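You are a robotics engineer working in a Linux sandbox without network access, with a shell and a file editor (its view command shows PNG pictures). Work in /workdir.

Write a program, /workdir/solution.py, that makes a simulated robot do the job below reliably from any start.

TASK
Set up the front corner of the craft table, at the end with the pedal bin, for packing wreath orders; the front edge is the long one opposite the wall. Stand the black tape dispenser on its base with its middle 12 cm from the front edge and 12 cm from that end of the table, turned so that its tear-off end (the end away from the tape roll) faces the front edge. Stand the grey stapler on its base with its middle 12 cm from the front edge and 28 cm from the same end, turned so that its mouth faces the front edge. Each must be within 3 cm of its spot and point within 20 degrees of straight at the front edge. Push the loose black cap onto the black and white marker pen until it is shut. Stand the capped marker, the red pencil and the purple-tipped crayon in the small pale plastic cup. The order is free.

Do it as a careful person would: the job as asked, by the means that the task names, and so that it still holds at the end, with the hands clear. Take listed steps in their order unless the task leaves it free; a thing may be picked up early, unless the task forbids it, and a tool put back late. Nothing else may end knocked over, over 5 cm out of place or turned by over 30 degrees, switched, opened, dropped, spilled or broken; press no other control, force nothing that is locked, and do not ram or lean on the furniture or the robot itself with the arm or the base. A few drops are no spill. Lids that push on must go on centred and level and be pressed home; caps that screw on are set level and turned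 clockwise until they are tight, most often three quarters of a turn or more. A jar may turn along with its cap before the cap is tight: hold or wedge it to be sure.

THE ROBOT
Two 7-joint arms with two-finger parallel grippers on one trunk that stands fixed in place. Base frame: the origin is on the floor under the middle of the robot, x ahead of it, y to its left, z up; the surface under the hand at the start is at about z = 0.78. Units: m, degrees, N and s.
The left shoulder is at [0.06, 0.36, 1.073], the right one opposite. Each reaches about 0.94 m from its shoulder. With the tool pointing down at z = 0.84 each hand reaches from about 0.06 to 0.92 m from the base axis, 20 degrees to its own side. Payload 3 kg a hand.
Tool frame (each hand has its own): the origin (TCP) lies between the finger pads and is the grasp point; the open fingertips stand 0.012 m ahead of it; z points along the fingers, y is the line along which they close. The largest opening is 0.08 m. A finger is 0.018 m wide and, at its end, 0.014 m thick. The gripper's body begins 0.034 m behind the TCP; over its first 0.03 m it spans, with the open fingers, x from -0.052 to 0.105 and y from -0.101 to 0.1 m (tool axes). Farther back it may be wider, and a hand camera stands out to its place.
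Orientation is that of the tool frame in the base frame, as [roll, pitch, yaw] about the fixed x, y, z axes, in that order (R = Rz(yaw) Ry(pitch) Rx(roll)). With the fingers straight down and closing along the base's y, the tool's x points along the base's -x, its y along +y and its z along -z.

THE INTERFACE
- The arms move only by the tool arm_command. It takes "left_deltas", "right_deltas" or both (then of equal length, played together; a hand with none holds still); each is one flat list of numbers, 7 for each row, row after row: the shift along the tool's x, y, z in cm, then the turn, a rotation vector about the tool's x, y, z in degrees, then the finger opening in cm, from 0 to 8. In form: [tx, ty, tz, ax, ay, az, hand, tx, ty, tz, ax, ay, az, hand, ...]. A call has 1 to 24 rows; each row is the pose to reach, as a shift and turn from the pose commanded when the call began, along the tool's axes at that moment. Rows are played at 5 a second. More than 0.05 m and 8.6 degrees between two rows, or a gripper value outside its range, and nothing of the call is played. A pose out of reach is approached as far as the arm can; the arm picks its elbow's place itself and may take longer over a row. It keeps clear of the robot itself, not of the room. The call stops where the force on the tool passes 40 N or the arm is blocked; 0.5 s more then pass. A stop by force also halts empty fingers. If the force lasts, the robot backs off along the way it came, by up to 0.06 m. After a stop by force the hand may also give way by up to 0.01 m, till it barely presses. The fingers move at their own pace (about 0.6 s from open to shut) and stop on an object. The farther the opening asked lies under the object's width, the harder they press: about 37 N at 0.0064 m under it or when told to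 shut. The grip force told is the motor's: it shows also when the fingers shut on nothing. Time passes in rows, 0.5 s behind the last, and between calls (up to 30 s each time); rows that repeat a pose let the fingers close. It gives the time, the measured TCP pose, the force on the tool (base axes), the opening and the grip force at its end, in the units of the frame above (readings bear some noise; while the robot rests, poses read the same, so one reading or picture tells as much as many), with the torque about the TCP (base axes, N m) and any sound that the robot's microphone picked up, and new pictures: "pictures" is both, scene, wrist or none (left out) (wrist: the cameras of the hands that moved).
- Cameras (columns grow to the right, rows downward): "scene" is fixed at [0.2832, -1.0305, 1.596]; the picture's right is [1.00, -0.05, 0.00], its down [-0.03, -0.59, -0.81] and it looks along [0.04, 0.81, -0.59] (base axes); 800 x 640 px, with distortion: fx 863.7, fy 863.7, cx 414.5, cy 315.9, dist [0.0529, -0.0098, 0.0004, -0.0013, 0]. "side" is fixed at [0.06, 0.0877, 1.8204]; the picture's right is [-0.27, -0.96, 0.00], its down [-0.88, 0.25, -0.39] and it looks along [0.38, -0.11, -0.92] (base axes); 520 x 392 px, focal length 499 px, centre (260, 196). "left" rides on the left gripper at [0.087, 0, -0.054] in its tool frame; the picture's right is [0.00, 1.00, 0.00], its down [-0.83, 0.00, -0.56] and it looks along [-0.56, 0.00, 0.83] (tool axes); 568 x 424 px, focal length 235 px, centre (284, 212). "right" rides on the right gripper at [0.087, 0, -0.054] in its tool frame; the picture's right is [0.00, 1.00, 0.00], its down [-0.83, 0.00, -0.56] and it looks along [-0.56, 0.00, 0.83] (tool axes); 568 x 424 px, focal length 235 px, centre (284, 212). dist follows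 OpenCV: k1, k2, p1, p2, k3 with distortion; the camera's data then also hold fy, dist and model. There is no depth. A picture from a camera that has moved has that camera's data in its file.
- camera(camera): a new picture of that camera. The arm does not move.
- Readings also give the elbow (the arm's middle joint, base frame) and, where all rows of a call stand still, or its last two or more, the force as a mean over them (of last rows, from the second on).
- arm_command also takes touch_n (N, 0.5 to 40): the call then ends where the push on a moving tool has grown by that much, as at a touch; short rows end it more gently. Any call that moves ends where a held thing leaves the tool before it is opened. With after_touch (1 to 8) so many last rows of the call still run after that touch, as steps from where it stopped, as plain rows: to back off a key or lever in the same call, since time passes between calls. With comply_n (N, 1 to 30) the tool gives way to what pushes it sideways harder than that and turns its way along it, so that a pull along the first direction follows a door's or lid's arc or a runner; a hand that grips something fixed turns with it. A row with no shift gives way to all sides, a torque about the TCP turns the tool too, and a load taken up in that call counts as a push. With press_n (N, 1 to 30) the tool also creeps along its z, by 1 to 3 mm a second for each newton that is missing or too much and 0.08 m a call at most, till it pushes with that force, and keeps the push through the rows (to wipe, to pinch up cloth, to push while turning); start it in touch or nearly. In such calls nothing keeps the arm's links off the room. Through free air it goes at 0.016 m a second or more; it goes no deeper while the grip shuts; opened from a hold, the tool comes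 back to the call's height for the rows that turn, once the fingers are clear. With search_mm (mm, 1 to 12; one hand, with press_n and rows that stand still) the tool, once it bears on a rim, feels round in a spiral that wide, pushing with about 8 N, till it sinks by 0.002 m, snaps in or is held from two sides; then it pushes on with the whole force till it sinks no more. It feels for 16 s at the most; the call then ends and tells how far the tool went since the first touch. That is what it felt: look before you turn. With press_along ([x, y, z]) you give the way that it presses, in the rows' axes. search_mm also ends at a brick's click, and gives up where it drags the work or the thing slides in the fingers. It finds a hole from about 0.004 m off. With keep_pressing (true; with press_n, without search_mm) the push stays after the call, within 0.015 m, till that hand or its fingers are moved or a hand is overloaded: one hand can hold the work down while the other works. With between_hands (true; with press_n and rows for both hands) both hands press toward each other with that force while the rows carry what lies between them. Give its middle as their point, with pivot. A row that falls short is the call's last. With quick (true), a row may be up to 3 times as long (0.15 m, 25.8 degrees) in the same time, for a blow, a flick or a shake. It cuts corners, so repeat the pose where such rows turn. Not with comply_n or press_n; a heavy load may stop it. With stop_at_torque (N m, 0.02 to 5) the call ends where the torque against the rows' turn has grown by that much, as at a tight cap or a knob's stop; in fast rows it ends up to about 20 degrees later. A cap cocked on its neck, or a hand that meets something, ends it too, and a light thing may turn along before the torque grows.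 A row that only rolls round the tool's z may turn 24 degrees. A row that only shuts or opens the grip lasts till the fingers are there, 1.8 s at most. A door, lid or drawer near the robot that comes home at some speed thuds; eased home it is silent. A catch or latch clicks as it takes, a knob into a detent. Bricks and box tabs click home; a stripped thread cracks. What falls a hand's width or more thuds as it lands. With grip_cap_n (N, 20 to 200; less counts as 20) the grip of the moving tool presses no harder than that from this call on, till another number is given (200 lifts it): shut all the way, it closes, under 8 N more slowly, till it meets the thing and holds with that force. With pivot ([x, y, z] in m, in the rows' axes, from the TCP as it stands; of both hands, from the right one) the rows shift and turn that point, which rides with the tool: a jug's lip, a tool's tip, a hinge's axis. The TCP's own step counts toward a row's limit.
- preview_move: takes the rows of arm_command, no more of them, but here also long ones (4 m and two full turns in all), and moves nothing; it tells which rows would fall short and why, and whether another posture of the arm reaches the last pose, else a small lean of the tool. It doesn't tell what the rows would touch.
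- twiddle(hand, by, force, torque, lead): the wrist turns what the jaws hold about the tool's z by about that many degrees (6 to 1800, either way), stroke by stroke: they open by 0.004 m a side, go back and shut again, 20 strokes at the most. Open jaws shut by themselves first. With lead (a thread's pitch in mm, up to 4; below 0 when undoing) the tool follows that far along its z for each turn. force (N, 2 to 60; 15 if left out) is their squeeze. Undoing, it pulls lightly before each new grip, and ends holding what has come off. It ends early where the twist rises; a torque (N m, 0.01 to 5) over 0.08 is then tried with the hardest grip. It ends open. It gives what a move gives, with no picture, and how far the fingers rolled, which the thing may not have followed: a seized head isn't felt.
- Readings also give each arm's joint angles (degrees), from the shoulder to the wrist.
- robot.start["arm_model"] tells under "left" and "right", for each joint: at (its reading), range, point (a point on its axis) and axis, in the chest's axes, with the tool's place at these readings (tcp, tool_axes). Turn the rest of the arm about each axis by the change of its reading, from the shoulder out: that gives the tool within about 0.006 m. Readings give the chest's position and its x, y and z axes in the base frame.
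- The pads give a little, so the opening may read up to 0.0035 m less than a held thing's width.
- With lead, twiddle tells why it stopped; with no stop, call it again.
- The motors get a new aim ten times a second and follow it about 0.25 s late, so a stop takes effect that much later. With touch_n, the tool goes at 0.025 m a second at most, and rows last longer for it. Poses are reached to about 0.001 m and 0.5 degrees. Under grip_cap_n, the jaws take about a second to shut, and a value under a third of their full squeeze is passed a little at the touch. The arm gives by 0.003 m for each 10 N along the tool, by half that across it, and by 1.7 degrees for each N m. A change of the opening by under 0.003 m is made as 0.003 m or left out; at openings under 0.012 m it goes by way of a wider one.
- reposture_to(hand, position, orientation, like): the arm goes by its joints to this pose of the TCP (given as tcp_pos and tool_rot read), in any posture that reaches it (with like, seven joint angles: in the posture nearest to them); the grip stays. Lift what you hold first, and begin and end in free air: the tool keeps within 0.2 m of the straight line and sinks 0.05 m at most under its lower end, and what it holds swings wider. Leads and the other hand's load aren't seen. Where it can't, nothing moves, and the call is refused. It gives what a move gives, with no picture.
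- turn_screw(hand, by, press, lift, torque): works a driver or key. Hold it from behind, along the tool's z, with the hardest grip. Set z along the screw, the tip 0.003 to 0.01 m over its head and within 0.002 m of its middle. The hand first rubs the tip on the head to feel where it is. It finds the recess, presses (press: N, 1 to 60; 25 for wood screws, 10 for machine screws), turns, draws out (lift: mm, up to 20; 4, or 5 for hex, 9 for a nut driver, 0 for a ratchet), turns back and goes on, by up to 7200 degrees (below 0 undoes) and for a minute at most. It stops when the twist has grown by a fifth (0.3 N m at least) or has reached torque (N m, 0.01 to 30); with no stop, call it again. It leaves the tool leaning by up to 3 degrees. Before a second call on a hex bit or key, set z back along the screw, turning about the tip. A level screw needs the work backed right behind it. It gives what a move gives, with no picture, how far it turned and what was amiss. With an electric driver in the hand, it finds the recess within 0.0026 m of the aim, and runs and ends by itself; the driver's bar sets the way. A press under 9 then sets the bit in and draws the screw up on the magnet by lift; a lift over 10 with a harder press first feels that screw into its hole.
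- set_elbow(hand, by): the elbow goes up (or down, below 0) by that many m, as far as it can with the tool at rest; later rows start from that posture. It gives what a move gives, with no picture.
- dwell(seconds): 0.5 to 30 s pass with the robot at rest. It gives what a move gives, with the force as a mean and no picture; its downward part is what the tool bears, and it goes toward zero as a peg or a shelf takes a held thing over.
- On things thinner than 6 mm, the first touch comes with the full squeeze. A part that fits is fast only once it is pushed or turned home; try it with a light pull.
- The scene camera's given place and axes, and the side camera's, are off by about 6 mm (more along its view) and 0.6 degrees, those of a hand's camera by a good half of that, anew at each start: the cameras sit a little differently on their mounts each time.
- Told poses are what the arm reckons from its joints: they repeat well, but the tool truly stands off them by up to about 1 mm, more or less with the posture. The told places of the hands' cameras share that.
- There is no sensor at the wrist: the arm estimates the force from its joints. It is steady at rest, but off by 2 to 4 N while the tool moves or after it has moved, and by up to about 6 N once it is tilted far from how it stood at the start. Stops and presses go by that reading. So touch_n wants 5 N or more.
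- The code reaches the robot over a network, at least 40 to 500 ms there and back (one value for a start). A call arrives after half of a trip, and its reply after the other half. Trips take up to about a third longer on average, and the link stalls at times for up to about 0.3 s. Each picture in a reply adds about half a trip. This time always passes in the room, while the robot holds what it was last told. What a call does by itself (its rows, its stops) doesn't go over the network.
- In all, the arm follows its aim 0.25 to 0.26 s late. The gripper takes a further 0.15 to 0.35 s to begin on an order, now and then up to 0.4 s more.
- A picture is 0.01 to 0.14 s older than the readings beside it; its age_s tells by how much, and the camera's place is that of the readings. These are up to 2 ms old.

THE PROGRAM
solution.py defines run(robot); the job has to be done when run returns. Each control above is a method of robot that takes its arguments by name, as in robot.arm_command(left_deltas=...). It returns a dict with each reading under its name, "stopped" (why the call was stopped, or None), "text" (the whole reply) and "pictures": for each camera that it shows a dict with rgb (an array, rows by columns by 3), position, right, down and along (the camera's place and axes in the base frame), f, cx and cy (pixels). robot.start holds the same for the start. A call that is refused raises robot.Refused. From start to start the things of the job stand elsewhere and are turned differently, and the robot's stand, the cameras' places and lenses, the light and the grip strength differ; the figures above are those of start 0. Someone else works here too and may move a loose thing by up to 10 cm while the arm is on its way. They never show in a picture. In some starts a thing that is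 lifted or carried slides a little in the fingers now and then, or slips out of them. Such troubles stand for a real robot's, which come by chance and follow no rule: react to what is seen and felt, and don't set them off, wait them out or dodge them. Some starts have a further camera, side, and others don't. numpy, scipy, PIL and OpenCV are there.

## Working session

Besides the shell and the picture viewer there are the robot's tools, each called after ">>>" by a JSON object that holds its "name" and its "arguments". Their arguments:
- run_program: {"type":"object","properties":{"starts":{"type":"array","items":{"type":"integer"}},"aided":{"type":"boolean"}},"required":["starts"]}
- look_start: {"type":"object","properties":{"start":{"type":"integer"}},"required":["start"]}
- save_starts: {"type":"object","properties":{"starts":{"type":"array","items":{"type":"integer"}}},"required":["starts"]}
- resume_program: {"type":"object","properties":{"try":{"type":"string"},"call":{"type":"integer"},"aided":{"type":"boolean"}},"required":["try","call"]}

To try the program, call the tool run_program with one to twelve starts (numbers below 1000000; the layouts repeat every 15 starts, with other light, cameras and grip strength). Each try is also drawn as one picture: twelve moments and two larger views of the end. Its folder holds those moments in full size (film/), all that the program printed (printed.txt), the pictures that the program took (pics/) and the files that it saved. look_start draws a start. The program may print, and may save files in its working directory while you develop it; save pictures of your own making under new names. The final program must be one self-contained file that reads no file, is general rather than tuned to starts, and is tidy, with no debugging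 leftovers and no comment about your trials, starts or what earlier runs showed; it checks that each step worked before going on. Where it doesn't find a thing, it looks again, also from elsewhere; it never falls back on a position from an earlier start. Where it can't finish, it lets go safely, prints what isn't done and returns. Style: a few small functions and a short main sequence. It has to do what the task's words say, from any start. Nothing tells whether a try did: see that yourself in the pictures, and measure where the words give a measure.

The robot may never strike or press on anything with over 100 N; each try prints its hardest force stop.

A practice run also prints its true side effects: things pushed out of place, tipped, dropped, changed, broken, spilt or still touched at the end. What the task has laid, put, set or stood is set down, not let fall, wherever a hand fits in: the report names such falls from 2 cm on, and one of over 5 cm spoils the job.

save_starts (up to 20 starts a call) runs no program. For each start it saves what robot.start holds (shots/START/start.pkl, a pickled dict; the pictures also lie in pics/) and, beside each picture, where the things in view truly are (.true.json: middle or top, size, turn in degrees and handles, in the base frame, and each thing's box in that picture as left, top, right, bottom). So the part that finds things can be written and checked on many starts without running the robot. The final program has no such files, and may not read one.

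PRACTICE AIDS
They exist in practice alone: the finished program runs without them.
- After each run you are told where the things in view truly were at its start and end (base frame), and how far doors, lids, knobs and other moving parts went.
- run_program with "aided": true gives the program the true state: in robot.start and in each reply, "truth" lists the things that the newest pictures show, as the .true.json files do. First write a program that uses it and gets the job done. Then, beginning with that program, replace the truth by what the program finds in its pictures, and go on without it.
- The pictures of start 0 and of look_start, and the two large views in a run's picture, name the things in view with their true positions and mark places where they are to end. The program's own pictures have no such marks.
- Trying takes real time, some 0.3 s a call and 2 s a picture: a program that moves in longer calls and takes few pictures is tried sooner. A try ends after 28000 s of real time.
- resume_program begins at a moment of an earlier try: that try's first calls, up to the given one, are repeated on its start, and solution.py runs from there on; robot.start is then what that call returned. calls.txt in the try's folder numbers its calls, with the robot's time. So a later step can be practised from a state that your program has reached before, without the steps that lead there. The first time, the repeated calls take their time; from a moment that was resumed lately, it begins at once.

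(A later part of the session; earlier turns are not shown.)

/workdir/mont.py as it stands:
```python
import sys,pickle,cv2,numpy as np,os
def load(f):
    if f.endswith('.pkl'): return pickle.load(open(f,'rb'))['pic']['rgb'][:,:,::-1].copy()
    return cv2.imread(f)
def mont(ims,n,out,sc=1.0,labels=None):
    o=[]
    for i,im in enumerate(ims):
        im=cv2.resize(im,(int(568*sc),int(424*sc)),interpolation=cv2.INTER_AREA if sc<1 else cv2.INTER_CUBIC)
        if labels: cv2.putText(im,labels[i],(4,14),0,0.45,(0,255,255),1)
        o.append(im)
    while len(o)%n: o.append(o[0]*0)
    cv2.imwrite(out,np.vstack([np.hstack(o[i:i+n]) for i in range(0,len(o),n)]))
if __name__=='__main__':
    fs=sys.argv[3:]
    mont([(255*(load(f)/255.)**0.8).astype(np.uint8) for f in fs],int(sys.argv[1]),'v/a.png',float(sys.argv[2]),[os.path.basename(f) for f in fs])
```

>>> {"name": "run_program", "arguments": {"starts": [0,1,2,3,4,5,6,7], "aided": true}}

```text
start 0: the program ran to its end; ended at 20 s after 14 calls; force stops 0; side effects: none; picture: runs/008_start0/film.png
truly, at the start (base frame, m): marker pen middle [0.491, -0.06, 0.789], turned 0.0 degrees; glue stick cup middle [0.578, 0.0, 0.81], turned 92.0 degrees; pencil middle [0.3, 0.03, 0.784], turned -90.0 degrees; crayon middle [0.438, 0.185, 0.784], turned -142.0 degrees; tape dispenser middle [0.43, 0.05, 0.816], turned -120.0 degrees; craft table right corner top [0.38, -0.16, 0.78], turned -90.0 degrees; stapler middle [0.342, 0.365, 0.796], turned -90.0 degrees; marker pen cap middle [0.49, -0.26, 0.802], turned -90.0 degrees; stapler arm middle [0.342, 0.364, 0.821], turned to -0.0 degrees (shut 0.0, open 9.0); bead jar lid middle [0.765, -0.205, 0.859], turned -90.0 degrees; sponge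 middle [0.68, -0.29, 0.796]; small bowl middle [0.66, -0.13, 0.801], turned -90.0 degrees; bead jar middle [0.765, -0.205, 0.821], turned -90.0 degrees
truly, at the end (base frame, m): marker pen middle [0.491, -0.06, 0.789], turned 0.0 degrees; glue stick cup middle [0.578, 0.0, 0.81], turned 92.0 degrees; pencil middle [0.3, 0.03, 0.784], turned -90.0 degrees; crayon middle [0.438, 0.185, 0.784], turned -142.0 degrees; tape dispenser middle [0.43, 0.05, 0.816], turned -120.0 degrees; craft table right corner top [0.38, -0.16, 0.78], turned -90.0 degrees; stapler middle [0.342, 0.365, 0.796], turned -90.0 degrees; stapler arm middle [0.342, 0.364, 0.821], turned to -0.0 degrees (shut 0.0, open 9.0); marker pen cap middle [0.49, -0.26, 0.802], turned -90.0 degrees
truly, parts that move: stapler arm turns from 0 (shut) to 9 (open) degrees: -0 at the start, -0 to -0 on the way, -0 at the end
right [8.9, 29.7, 5.9, 73.4, 1.8, 96.7, 14.1]
left [9.5, 29.5, 5.0, 73.4, 2.4, 96.9, 14.2]
off left [ 0.0011  0.0016 -0.0038 -0.2021 -0.4   ] [  0.4    0.52   1.15 180.     0.  ]

start 1: the program ran to its end; ended at 18 s after 14 calls; force stops 0; side effects: none; picture: runs/008_start1/film.png
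truly, at the start (base frame, m): marker pen middle [0.491, 0.04, 0.789], turned 0.0 degrees; glue stick cup middle [0.638, 0.129, 0.81], turned 17.0 degrees; pencil middle [0.27, 0.147, 0.784], turned -77.0 degrees; crayon middle [0.493, 0.408, 0.784], turned 68.0 degrees; tape dispenser middle [0.43, 0.15, 0.816], turned -120.0 degrees; craft table right corner top [0.38, -0.06, 0.78], turned -90.0 degrees; stapler middle [0.369, 0.475, 0.796], turned -90.0 degrees; marker pen cap middle [0.49, -0.16, 0.802], turned -90.0 degrees; small bowl middle [0.66, -0.03, 0.801], turned -90.0 degrees; bead jar lid middle [0.765, -0.105, 0.859], turned -90.0 degrees; stapler arm middle [0.369, 0.474, 0.821], turned to -0.0 degrees (shut 0.0, open 9.0); sponge middle [0.68, -0.19, 0.796]; bead jar middle [0.765, -0.105, 0.821], turned -90.0 degrees; brush water jar middle [0.82, -0.21, 0.822], turned -90.0 degrees; paint dish middle [0.835, -0.01, 0.793], turned -90.0 degrees
truly, at the end (base frame, m): marker pen middle [0.491, 0.04, 0.789], turned 0.0 degrees; glue stick cup middle [0.638, 0.129, 0.81], turned 17.0 degrees; pencil middle [0.27, 0.147, 0.784], turned -77.0 degrees; crayon middle [0.493, 0.408, 0.784], turned 68.0 degrees; tape dispenser middle [0.43, 0.15, 0.816], turned -120.0 degrees; craft table right corner top [0.38, -0.06, 0.78], turned -90.0 degrees; stapler middle [0.369, 0.475, 0.796], turned -90.0 degrees; stapler arm middle [0.369, 0.474, 0.821], turned to -0.0 degrees (shut 0.0, open 9.0)
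truly, parts that move: stapler arm turns from 0 (shut) to 9 (open) degrees: -0 at the start, -0 to -0 on the way, -0 at the end
right [28.6, 31.1, -21.9, 72.9, 14.0, 98.0, 7.5]
left [6.4, 29.7, 9.1, 73.6, 1.0, 96.6, 14.8]

start 2: the program ran to its end; ended at 19 s after 14 calls; force stops 0; side effects: none; picture: runs/008_start2/film.png
truly, at the start (base frame, m): marker pen middle [0.541, -0.06, 0.789], turned 0.0 degrees; glue stick cup middle [0.635, 0.009, 0.81], turned -163.0 degrees; pencil middle [0.35, 0.03, 0.784], turned -90.0 degrees; crayon middle [0.386, 0.391, 0.784], turned -78.0 degrees; tape dispenser middle [0.499, 0.117, 0.816], turned -120.0 degrees; craft table right corner top [0.43, -0.16, 0.78], turned -90.0 degrees; stapler middle [0.347, 0.24, 0.796], turned -90.0 degrees; marker pen cap middle [0.54, -0.26, 0.802], turned -90.0 degrees; bead jar lid middle [0.815, -0.205, 0.859], turned -90.0 degrees; small bowl middle [0.71, -0.13, 0.801], turned -90.0 degrees; sponge middle [0.73, -0.29, 0.796]; stapler arm middle [0.347, 0.239, 0.821], turned to -0.0 degrees (shut 0.0, open 9.0); bead jar middle [0.815, -0.205, 0.821], turned -90.0 degrees; brush water jar middle [0.87, -0.31, 0.822], turned -90.0 degrees; paint dish middle [0.885, -0.11, 0.793], turned -90.0 degrees; plywood plaque middle [0.85, 0.03, 0.783], turned -86.0 degrees
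truly, at the end (base frame, m): marker pen middle [0.541, -0.06, 0.789], turned 0.0 degrees; glue stick cup middle [0.635, 0.009, 0.81], turned -163.0 degrees; pencil middle [0.35, 0.03, 0.784], turned -90.0 degrees; crayon middle [0.386, 0.391, 0.784], turned -78.0 degrees; tape dispenser middle [0.499, 0.117, 0.816], turned -120.0 degrees; craft table right corner top [0.43, -0.16, 0.78], turned -90.0 degrees; stapler middle [0.347, 0.24, 0.796], turned -90.0 degrees; stapler arm middle [0.347, 0.239, 0.821], turned to -0.0 degrees (shut 0.0, open 9.0)
truly, parts that move: stapler arm turns from 0 (shut) to 9 (open) degrees: -0 at the start, -0 to -0 on the way, -0 at the end
right [10.6, 29.5, 3.2, 73.6, 3.6, 96.6, 13.7]
left [13.2, 29.6, -0.3, 73.4, 4.9, 96.8, 12.8]

start 3: the program ran to its end; ended at 20 s after 14 calls; force stops 0; side effects: none; picture: runs/008_start3/film.png
truly, at the start (base frame, m): marker pen middle [0.541, -0.01, 0.789], turned 0.0 degrees; glue stick cup middle [0.672, 0.069, 0.81], turned -140.0 degrees; pencil middle [0.349, 0.113, 0.784], turned -110.0 degrees; crayon middle [0.431, 0.39, 0.784], turned 10.0 degrees; tape dispenser middle [0.48, 0.1, 0.816], turned -120.0 degrees; craft table right corner top [0.43, -0.11, 0.78], turned -90.0 degrees; stapler middle [0.521, 0.448, 0.796], turned -90.0 degrees; bead jar lid middle [0.815, -0.155, 0.859], turned -90.0 degrees; marker pen cap middle [0.54, -0.21, 0.802], turned -90.0 degrees; small bowl middle [0.71, -0.08, 0.801], turned -90.0 degrees; sponge middle [0.73, -0.24, 0.796]; bead jar middle [0.815, -0.155, 0.821], turned -90.0 degrees; brush water jar middle [0.87, -0.26, 0.822], turned -90.0 degrees; stapler arm middle [0.521, 0.446, 0.821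], turned to -0.0 degrees (shut 0.0, open 9.0); paint dish middle [0.885, -0.06, 0.793], turned -90.0 degrees; plywood plaque middle [0.85, 0.08, 0.783], turned -86.0 degrees
truly, at the end (base frame, m): marker pen middle [0.541, -0.01, 0.789], turned 0.0 degrees; glue stick cup middle [0.672, 0.069, 0.81], turned -140.0 degrees; pencil middle [0.349, 0.113, 0.784], turned -110.0 degrees; crayon middle [0.431, 0.39, 0.784], turned 10.0 degrees; tape dispenser middle [0.48, 0.1, 0.816], turned -120.0 degrees; craft table right corner top [0.43, -0.11, 0.78], turned -90.0 degrees; stapler middle [0.521, 0.448, 0.796], turned -90.0 degrees; stapler arm middle [0.521, 0.446, 0.821], turned to -0.0 degrees (shut 0.0, open 9.0)
truly, parts that move: stapler arm turns from 0 (shut) to 9 (open) degrees: -0 at the start, -0 to -0 on the way, -0 at the end
right [11.8, 29.3, 1.7, 73.9, 3.9, 96.3, 13.1]
left [7.5, 29.5, 7.6, 73.7, 1.6, 96.7, 14.5]

start 4: the program ran to its end; ended at 21 s after 14 calls; force stops 0; side effects: none; picture: runs/008_start4/film.png
truly, at the start (base frame, m): marker pen middle [0.441, 0.04, 0.789], turned 0.0 degrees; glue stick cup middle [0.55, 0.216, 0.81], turned -112.0 degrees; pencil middle [0.265, 0.185, 0.784], turned 85.0 degrees; crayon middle [0.404, 0.482, 0.784], turned -20.0 degrees; tape dispenser middle [0.38, 0.15, 0.816], turned -120.0 degrees; craft table right corner top [0.33, -0.06, 0.78], turned -90.0 degrees; stapler middle [0.395, 0.347, 0.796], turned -90.0 degrees; marker pen cap middle [0.44, -0.16, 0.802], turned -90.0 degrees; small bowl middle [0.61, -0.03, 0.801], turned -90.0 degrees; stapler arm middle [0.395, 0.346, 0.821], turned to -0.0 degrees (shut 0.0, open 9.0); bead jar lid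 middle [0.715, -0.105, 0.859], turned -90.0 degrees; sponge middle [0.63, -0.19, 0.796]; bead jar middle [0.715, -0.105, 0.821], turned -90.0 degrees
truly, at the end (base frame, m): marker pen middle [0.441, 0.04, 0.789], turned 0.0 degrees; glue stick cup middle [0.55, 0.216, 0.81], turned -112.0 degrees; pencil middle [0.265, 0.185, 0.784], turned 85.0 degrees; crayon middle [0.404, 0.482, 0.784], turned -20.0 degrees; tape dispenser middle [0.38, 0.15, 0.816], turned -120.0 degrees; craft table right corner top [0.33, -0.06, 0.78], turned -90.0 degrees; stapler middle [0.395, 0.347, 0.796], turned -90.0 degrees; stapler arm middle [0.395, 0.346, 0.821], turned to -0.0 degrees (shut 0.0, open 9.0)
truly, parts that move: stapler arm turns from 0 (shut) to 9 (open) degrees: -0 at the start, -0 to -0 on the way, -0 at the end
right [22.7, 30.0, -13.3, 73.5, 9.9, 97.1, 9.5]
left [3.2, 29.9, 13.6, 73.5, -1.1, 96.7, 16.5]

start 5: the program ran to its end; ended at 16 s after 14 calls; force stops 0; side effects: none; picture: runs/008_start5/film.png
truly, at the start (base frame, m): marker pen middle [0.441, 0.04, 0.789], turned 0.0 degrees; glue stick cup middle [0.453, -0.076, 0.81], turned 33.0 degrees; pencil middle [0.22, 0.184, 0.784], turned -75.0 degrees; crayon middle [0.433, 0.403, 0.784], turned 153.0 degrees; tape dispenser middle [0.38, 0.15, 0.816], turned -120.0 degrees; craft table right corner top [0.33, -0.06, 0.78], turned -90.0 degrees; stapler middle [0.357, 0.319, 0.796], turned -90.0 degrees; bead jar lid middle [0.715, -0.105, 0.859], turned -90.0 degrees; sponge middle [0.63, -0.19, 0.796]; bead jar middle [0.715, -0.105, 0.821], turned -90.0 degrees; marker pen cap middle [0.44, -0.16, 0.802], turned -90.0 degrees; small bowl middle [0.61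, -0.03, 0.801], turned -90.0 degrees; brush water jar middle [0.77, -0.21, 0.822], turned -90.0 degrees; stapler arm middle [0.357, 0.318, 0.821], turned to -0.0 degrees (shut 0.0, open 9.0); paint dish middle [0.785, -0.01, 0.793], turned -90.0 degrees; craft brush middle [0.89, -0.149, 0.784], turned -87.0 degrees
truly, at the end (base frame, m): marker pen middle [0.441, 0.04, 0.789], turned 0.0 degrees; glue stick cup middle [0.453, -0.076, 0.81], turned 33.0 degrees; pencil middle [0.22, 0.184, 0.784], turned -75.0 degrees; crayon middle [0.433, 0.403, 0.784], turned 153.0 degrees; tape dispenser middle [0.38, 0.15, 0.816], turned -120.0 degrees; craft table right corner top [0.33, -0.06, 0.78], turned -90.0 degrees; stapler middle [0.357, 0.319, 0.796], turned -90.0 degrees; stapler arm middle [0.357, 0.318, 0.821], turned to -0.0 degrees (shut 0.0, open 9.0)
truly, parts that move: stapler arm turns from 0 (shut) to 9 (open) degrees: -0 at the start, -0 to -0 on the way, -0 at the end
right [10.8, 29.4, 3.3, 73.6, 3.1, 96.8, 13.7]
left [7.9, 29.9, 7.2, 73.2, 1.6, 97.0, 14.8]

start 6: the program ran to its end; ended at 18 s after 14 calls; force stops 0; side effects: none; picture: runs/008_start6/film.png
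truly, at the start (base frame, m): marker pen middle [0.491, -0.11, 0.789], turned 0.0 degrees; glue stick cup middle [0.551, -0.204, 0.81], turned 113.0 degrees; pencil middle [0.304, 0.159, 0.784], turned -94.0 degrees; crayon middle [0.405, 0.322, 0.784], turned 92.0 degrees; tape dispenser middle [0.43, 0.0, 0.816], turned -120.0 degrees; craft table right corner top [0.38, -0.21, 0.78], turned -90.0 degrees; stapler middle [0.302, 0.341, 0.796], turned -90.0 degrees; bead jar lid middle [0.765, -0.255, 0.859], turned -90.0 degrees; sponge middle [0.68, -0.34, 0.796]; marker pen cap middle [0.49, -0.31, 0.802], turned -90.0 degrees; bead jar middle [0.765, -0.255, 0.821], turned -90.0 degrees; small bowl middle [0.66, -0.18, 0.801], turned -90.0 degrees; brush water jar middle [0.82, -0.36, 0.822], turned -90.0 degrees; plywood plaque middle [0.8, -0.02, 0.783], turned -86.0 degrees; paint dish middle [0.835, -0.16, 0.793], turned -90.0 degrees; welcome sign middle [0.763, 0.472, 0.801], turned -84.0 degrees
truly, at the end (base frame, m): marker pen middle [0.491, -0.11, 0.789], turned 0.0 degrees; glue stick cup middle [0.551, -0.204, 0.81], turned 113.0 degrees; pencil middle [0.304, 0.159, 0.784], turned -94.0 degrees; crayon middle [0.405, 0.322, 0.784], turned 92.0 degrees; tape dispenser middle [0.43, 0.0, 0.816], turned -120.0 degrees; craft table right corner top [0.38, -0.21, 0.78], turned -90.0 degrees; stapler middle [0.302, 0.341, 0.796], turned -90.0 degrees; stapler arm middle [0.302, 0.34, 0.821], turned to -0.0 degrees (shut 0.0, open 9.0); marker pen cap middle [0.49, -0.31, 0.802], turned -90.0 degrees
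truly, parts that move: stapler arm turns from 0 (shut) to 9 (open) degrees: -0 at the start, -0 to -0 on the way, -0 at the end
right [8.3, 29.6, 6.7, 73.6, 1.7, 96.7, 14.4]
left [11.3, 29.6, 2.6, 73.3, 3.3, 96.8, 13.6]

start 7: the program ran to its end; ended at 16 s after 14 calls; force stops 0; side effects: none; picture: runs/008_start7/film.png
truly, at the start (base frame, m): marker pen middle [0.541, -0.01, 0.789], turned 0.0 degrees; glue stick cup middle [0.714, 0.135, 0.81], turned -107.0 degrees; pencil middle [0.384, 0.138, 0.784], turned 97.0 degrees; crayon middle [0.402, 0.281, 0.784], turned -20.0 degrees; tape dispenser middle [0.519, 0.145, 0.816], turned -120.0 degrees; craft table right corner top [0.43, -0.11, 0.78], turned -90.0 degrees; stapler middle [0.371, 0.441, 0.796], turned -90.0 degrees; stapler arm middle [0.371, 0.44, 0.821], turned to -0.0 degrees (shut 0.0, open 9.0); marker pen cap middle [0.54, -0.21, 0.802], turned -90.0 degrees; bead jar lid middle [0.815, -0.155, 0.859], turned -90.0 degrees; small bowl middle [0.71, -0.08, 0.801], turned -90.0 degrees; sponge middle [0.73, -0.24, 0.796]; bead jar middle [0.815, -0.155, 0.821], turned -90.0 degrees
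truly, at the end (base frame, m): marker pen middle [0.541, -0.01, 0.789], turned 0.0 degrees; glue stick cup middle [0.714, 0.135, 0.81], turned -107.0 degrees; pencil middle [0.384, 0.138, 0.784], turned 97.0 degrees; crayon middle [0.402, 0.281, 0.784], turned -20.0 degrees; tape dispenser middle [0.519, 0.145, 0.816], turned -120.0 degrees; craft table right corner top [0.43, -0.11, 0.78], turned -90.0 degrees; stapler middle [0.371, 0.441, 0.796], turned -90.0 degrees; stapler arm middle [0.371, 0.44, 0.821], turned to -0.0 degrees (shut 0.0, open 9.0)
truly, parts that move: stapler arm turns from 0 (shut) to 9 (open) degrees: -0 at the start, -0 to -0 on the way, -0 at the end
right [14.3, 29.6, -1.9, 73.3, 5.4, 97.1, 12.6]
left [8.0, 29.7, 7.2, 73.3, 1.5, 96.8, 14.6]
```

>>> {"name": "run_program", "arguments": {"starts": [8,9,10,11,12,13,14], "aided": true}}

```text
start 8: the program ran to its end; ended at 15 s after 14 calls; force stops 0; side effects: none; picture: runs/009_start8/film.png
truly, at the start (base frame, m): marker pen middle [0.491, 0.04, 0.789], turned 0.0 degrees; glue stick cup middle [0.555, 0.159, 0.81], turned -15.0 degrees; pencil middle [0.262, 0.139, 0.784], turned 88.0 degrees; crayon middle [0.408, 0.375, 0.784], turned 132.0 degrees; tape dispenser middle [0.43, 0.15, 0.816], turned -120.0 degrees; craft table right corner top [0.38, -0.06, 0.78], turned -90.0 degrees; stapler middle [0.5, 0.491, 0.796], turned -90.0 degrees; stapler arm middle [0.5, 0.49, 0.821], turned to -0.0 degrees (shut 0.0, open 9.0); marker pen cap middle [0.49, -0.16, 0.802], turned -90.0 degrees; small bowl middle [0.66, -0.03, 0.801], turned -90.0 degrees; sponge middle [0.68, -0.19, 0.796]; bead jar lid middle [0.765, -0.105, 0.859], turned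 -90.0 degrees; bead jar middle [0.765, -0.105, 0.821], turned -90.0 degrees
truly, at the end (base frame, m): marker pen middle [0.491, 0.04, 0.789], turned 0.0 degrees; glue stick cup middle [0.555, 0.159, 0.81], turned -15.0 degrees; pencil middle [0.262, 0.139, 0.784], turned 88.0 degrees; crayon middle [0.408, 0.375, 0.784], turned 132.0 degrees; tape dispenser middle [0.43, 0.15, 0.816], turned -120.0 degrees; craft table right corner top [0.38, -0.06, 0.78], turned -90.0 degrees; stapler middle [0.5, 0.491, 0.796], turned -90.0 degrees; stapler arm middle [0.5, 0.49, 0.821], turned to -0.0 degrees (shut 0.0, open 9.0)
truly, parts that move: stapler arm turns from 0 (shut) to 9 (open) degrees: -0 at the start, -0 to -0 on the way, -0 at the end
right [18.3, 29.7, -7.2, 73.3, 7.6, 97.1, 11.1]
off right [ 0.001  -0.0027 -0.002   0.1     0.    ] [  0.4   -0.52   1.15 180.     0.  ]
left [4.9, 29.8, 11.2, 73.5, -0.2, 96.5, 15.8]

start 9: the program ran to its end; ended at 16 s after 14 calls; force stops 0; side effects: none; picture: runs/009_start9/film.png
truly, at the start (base frame, m): marker pen middle [0.541, -0.16, 0.789], turned 0.0 degrees; glue stick cup middle [0.747, -0.042, 0.81], turned 21.0 degrees; pencil middle [0.327, -0.015, 0.784], turned -84.0 degrees; crayon middle [0.468, 0.269, 0.784], turned -57.0 degrees; tape dispenser middle [0.492, 0.017, 0.816], turned -120.0 degrees; craft table right corner top [0.43, -0.26, 0.78], turned -90.0 degrees; stapler middle [0.313, 0.257, 0.796], turned -90.0 degrees; marker pen cap middle [0.54, -0.36, 0.802], turned -90.0 degrees; bead jar lid middle [0.815, -0.305, 0.859], turned -90.0 degrees; small bowl middle [0.71, -0.23, 0.801], turned -90.0 degrees; sponge middle [0.73, -0.39, 0.796]; stapler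 arm middle [0.313, 0.256, 0.821], turned to -0.0 degrees (shut 0.0, open 9.0); bead jar middle [0.815, -0.305, 0.821], turned -90.0 degrees
truly, at the end (base frame, m): marker pen middle [0.541, -0.16, 0.789], turned 0.0 degrees; glue stick cup middle [0.747, -0.042, 0.81], turned 21.0 degrees; pencil middle [0.327, -0.015, 0.784], turned -84.0 degrees; crayon middle [0.468, 0.269, 0.784], turned -57.0 degrees; tape dispenser middle [0.492, 0.017, 0.816], turned -120.0 degrees; craft table right corner top [0.43, -0.26, 0.78], turned -90.0 degrees; stapler middle [0.313, 0.257, 0.796], turned -90.0 degrees; marker pen cap middle [0.54, -0.36, 0.802], turned -90.0 degrees; stapler arm middle [0.313, 0.256, 0.821], turned to -0.0 degrees (shut 0.0, open 9.0)
truly, parts that move: stapler arm turns from 0 (shut) to 9 (open) degrees: -0 at the start, -0 to -0 on the way, -0 at the end
right [7.9, 29.5, 7.3, 73.8, 1.2, 96.5, 14.6]
left [15.7, 29.6, -3.6, 73.1, 5.9, 97.2, 11.8]

start 10: the program ran to its end; ended at 19 s after 14 calls; force stops 0; side effects: none; picture: runs/009_start10/film.png
truly, at the start (base frame, m): marker pen middle [0.541, -0.16, 0.789], turned 0.0 degrees; glue stick cup middle [0.614, -0.125, 0.81], turned 6.0 degrees; pencil middle [0.35, -0.07, 0.784], turned -90.0 degrees; crayon middle [0.498, 0.365, 0.784], turned -7.0 degrees; tape dispenser middle [0.48, -0.05, 0.816], turned -120.0 degrees; craft table right corner top [0.43, -0.26, 0.78], turned -90.0 degrees; stapler middle [0.332, 0.241, 0.796], turned -90.0 degrees; marker pen cap middle [0.54, -0.36, 0.802], turned -90.0 degrees; bead jar lid middle [0.815, -0.305, 0.859], turned -90.0 degrees; small bowl middle [0.71, -0.23, 0.801], turned -90.0 degrees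; sponge middle [0.73, -0.39, 0.796]; plywood plaque middle [0.85, -0.07, 0.783], turned -86.0 degrees; bead jar middle [0.815, -0.305, 0.821], turned -90.0 degrees; welcome sign middle [0.813, 0.422, 0.801], turned -84.0 degrees; stapler arm middle [0.332, 0.24, 0.821], turned to -0.0 degrees (shut 0.0, open 9.0); brush water jar middle [0.87, -0.41, 0.822], turned -90.0 degrees
truly, at the end (base frame, m): marker pen middle [0.541, -0.16, 0.789], turned 0.0 degrees; glue stick cup middle [0.614, -0.125, 0.81], turned 6.0 degrees; pencil middle [0.35, -0.07, 0.784], turned -90.0 degrees; crayon middle [0.498, 0.365, 0.784], turned -7.0 degrees; tape dispenser middle [0.48, -0.05, 0.816], turned -120.0 degrees; craft table right corner top [0.43, -0.26, 0.78], turned -90.0 degrees; stapler middle [0.332, 0.241, 0.796], turned -90.0 degrees; marker pen cap middle [0.54, -0.36, 0.802], turned -90.0 degrees; stapler arm middle [0.332, 0.24, 0.821], turned to -0.0 degrees (shut 0.0, open 9.0)
truly, parts that move: stapler arm turns from 0 (shut) to 9 (open) degrees: -0 at the start, -0 to -0 on the way, -0 at the end
right [6.6, 29.5, 8.9, 73.9, 1.0, 96.3, 14.7]
left [13.0, 29.7, 0.0, 73.2, 4.7, 97.1, 12.7]

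start 11: the program ran to its end; ended at 24 s after 14 calls; force stops 0; side effects: none; picture: runs/009_start11/film.png
truly, at the start (base frame, m): marker pen middle [0.541, -0.16, 0.789], turned 0.0 degrees; glue stick cup middle [0.681, -0.112, 0.81], turned 1.0 degrees; pencil middle [0.366, -0.025, 0.784], turned -100.0 degrees; crayon middle [0.527, 0.296, 0.784], turned -35.0 degrees; tape dispenser middle [0.52, 0.0, 0.816], turned -120.0 degrees; craft table right corner top [0.43, -0.26, 0.78], turned -90.0 degrees; stapler middle [0.4, 0.309, 0.796], turned -90.0 degrees; marker pen cap middle [0.54, -0.36, 0.802], turned -90.0 degrees; bead jar lid middle [0.815, -0.305, 0.859], turned -90.0 degrees; small bowl middle [0.71, -0.23, 0.801], turned -90.0 degrees; sponge middle [0.73, -0.39, 0.796]; bead jar middle [0.815, -0.305, 0.821], turned -90.0 degrees; plywood plaque middle [0.85, -0.07, 0.783], turned -86.0 degrees; brush water jar middle [0.87, -0.41, 0.822], turned -90.0 degrees; stapler arm middle [0.4, 0.308, 0.821], turned to -0.0 degrees (shut 0.0, open 9.0); welcome sign middle [0.813, 0.422, 0.801], turned -84.0 degrees
truly, at the end (base frame, m): marker pen middle [0.541, -0.16, 0.789], turned 0.0 degrees; glue stick cup middle [0.681, -0.112, 0.81], turned 1.0 degrees; pencil middle [0.366, -0.025, 0.784], turned -100.0 degrees; crayon middle [0.527, 0.296, 0.784], turned -35.0 degrees; tape dispenser middle [0.52, 0.0, 0.816], turned -120.0 degrees; craft table right corner top [0.43, -0.26, 0.78], turned -90.0 degrees; stapler middle [0.4, 0.309, 0.796], turned -90.0 degrees; stapler arm middle [0.4, 0.308, 0.821], turned to -0.0 degrees (shut 0.0, open 9.0); marker pen cap middle [0.54, -0.36, 0.802], turned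 -90.0 degrees
truly, parts that move: stapler arm turns from 0 (shut) to 9 (open) degrees: -0 at the start, -0 to -0 on the way, -0 at the end
right [9.5, 29.3, 4.9, 73.9, 2.5, 96.3, 14.3]
left [12.4, 29.4, 0.9, 73.4, 4.3, 96.8, 13.1]

start 12: the program ran to its end; ended at 18 s after 14 calls; force stops 0; side effects: none; picture: runs/009_start12/film.png
truly, at the start (base frame, m): marker pen middle [0.691, -0.11, 0.789], turned 0.0 degrees; glue stick cup middle [0.741, 0.017, 0.81], turned 101.0 degrees; pencil middle [0.468, 0.077, 0.784], turned 92.0 degrees; crayon middle [0.637, 0.186, 0.784], turned -40.0 degrees; tape dispenser middle [0.63, 0.0, 0.816], turned -120.0 degrees; craft table right corner top [0.58, -0.21, 0.78], turned -90.0 degrees; stapler middle [0.467, 0.327, 0.796], turned -90.0 degrees; stapler arm middle [0.467, 0.326, 0.821], turned to -0.0 degrees (shut 0.0, open 9.0); marker pen cap middle [0.69, -0.31, 0.802], turned -90.0 degrees; small bowl middle [0.86, -0.18, 0.801], turned -90.0 degrees; sponge middle [0.88, -0.34, 0.796]
truly, at the end (base frame, m): marker pen middle [0.691, -0.11, 0.789], turned 0.0 degrees; glue stick cup middle [0.741, 0.017, 0.81], turned 101.0 degrees; pencil middle [0.468, 0.077, 0.784], turned 92.0 degrees; crayon middle [0.637, 0.186, 0.784], turned -40.0 degrees; tape dispenser middle [0.63, 0.0, 0.816], turned -120.0 degrees; craft table right corner top [0.58, -0.21, 0.78], turned -90.0 degrees; stapler middle [0.467, 0.327, 0.796], turned -90.0 degrees; stapler arm middle [0.467, 0.326, 0.821], turned to -0.0 degrees (shut 0.0, open 9.0)
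truly, parts that move: stapler arm turns from 0 (shut) to 9 (open) degrees: -0 at the start, -0 to -0 on the way, -0 at the end
right [8.9, 29.2, 5.7, 74.0, 2.0, 96.3, 14.4]
left [14.9, 29.5, -2.5, 73.5, 5.5, 96.7, 12.1]

start 13: the program ran to its end; ended at 18 s after 14 calls; force stops 0; side effects: none; picture: runs/009_start13/film.png
truly, at the start (base frame, m): marker pen middle [0.541, 0.04, 0.789], turned 0.0 degrees; glue stick cup middle [0.598, 0.121, 0.81], turned -67.0 degrees; pencil middle [0.352, 0.206, 0.784], turned -106.0 degrees; crayon middle [0.547, 0.307, 0.784], turned 13.0 degrees; tape dispenser middle [0.48, 0.15, 0.816], turned -120.0 degrees; craft table right corner top [0.43, -0.06, 0.78], turned -90.0 degrees; stapler middle [0.562, 0.5, 0.796], turned -90.0 degrees; stapler arm middle [0.562, 0.499, 0.821], turned to -0.0 degrees (shut 0.0, open 9.0); marker pen cap middle [0.54, -0.16, 0.802], turned -90.0 degrees; small bowl middle [0.71, -0.03, 0.801], turned -90.0 degrees
truly, at the end (base frame, m): marker pen middle [0.541, 0.04, 0.789], turned 0.0 degrees; glue stick cup middle [0.598, 0.121, 0.81], turned -67.0 degrees; pencil middle [0.352, 0.206, 0.784], turned -106.0 degrees; crayon middle [0.547, 0.307, 0.784], turned 13.0 degrees; tape dispenser middle [0.48, 0.15, 0.816], turned -120.0 degrees; craft table right corner top [0.43, -0.06, 0.78], turned -90.0 degrees; stapler middle [0.562, 0.5, 0.796], turned -90.0 degrees; stapler arm middle [0.562, 0.499, 0.821], turned to -0.0 degrees (shut 0.0, open 9.0)
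truly, parts that move: stapler arm turns from 0 (shut) to 9 (open) degrees: -0 at the start, -0 to -0 on the way, -0 at the end
right [19.4, 29.9, -8.8, 73.1, 8.2, 97.3, 10.6]
off right [ 0.0018  0.0004 -0.0025  0.2    -0.2   ] [  0.4   -0.52   1.15 180.     0.  ]
left [8.2, 29.4, 6.6, 73.9, 1.7, 96.4, 14.7]

start 14: the program ran to its end; ended at 20 s after 14 calls; force stops 0; side effects: none; picture: runs/009_start14/film.png
truly, at the start (base frame, m): marker pen middle [0.491, 0.04, 0.789], turned 0.0 degrees; glue stick cup middle [0.565, 0.098, 0.81], turned 170.0 degrees; pencil middle [0.263, 0.138, 0.784], turned -94.0 degrees; crayon middle [0.362, 0.53, 0.784], turned 136.0 degrees; tape dispenser middle [0.451, 0.221, 0.816], turned -120.0 degrees; craft table right corner top [0.38, -0.06, 0.78], turned -90.0 degrees; stapler middle [0.266, 0.341, 0.796], turned -90.0 degrees; marker pen cap middle [0.49, -0.16, 0.802], turned -90.0 degrees; small bowl middle [0.66, -0.03, 0.801], turned -90.0 degrees; sponge middle [0.68, -0.19, 0.796]; bead jar lid middle [0.765, -0.105, 0.859], turned -90.0 degrees; stapler arm middle [0.266, 0.34, 0.821], turned to -0.0 degrees (shut 0.0, open 9.0); bead jar middle [0.765, -0.105, 0.821], turned -90.0 degrees; welcome sign middle [0.763, 0.622, 0.801], turned -84.0 degrees
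truly, at the end (base frame, m): marker pen middle [0.491, 0.04, 0.789], turned 0.0 degrees; glue stick cup middle [0.565, 0.098, 0.81], turned 170.0 degrees; pencil middle [0.263, 0.138, 0.784], turned -94.0 degrees; crayon middle [0.362, 0.53, 0.784], turned 136.0 degrees; tape dispenser middle [0.451, 0.221, 0.816], turned -120.0 degrees; craft table right corner top [0.38, -0.06, 0.78], turned -90.0 degrees; stapler middle [0.266, 0.341, 0.796], turned -90.0 degrees; stapler arm middle [0.266, 0.34, 0.821], turned to -0.0 degrees (shut 0.0, open 9.0)
truly, parts that move: stapler arm turns from 0 (shut) to 9 (open) degrees: -0 at the start, -0 to -0 on the way, -0 at the end
right [22.9, 30.4, -13.7, 72.7, 10.1, 97.8, 9.3]
off right [-0.0024  0.001  -0.0028 -0.4979 -0.3   ] [  0.4   -0.52   1.15 180.     0.  ]
left [5.8, 29.9, 10.2, 73.5, 0.2, 96.7, 15.3]
off left [-2.300e-03 -1.000e-04 -2.500e-03 -1.026e-01 -5.000e-01] [  0.4    0.52   1.15 180.     0.  ]
```

```bash
cd /workdir; python3 mont.py 3 0.95 runs/008_start4/0*.pkl runs/009_start12/0*.pkl
```

```text
(no output)
```

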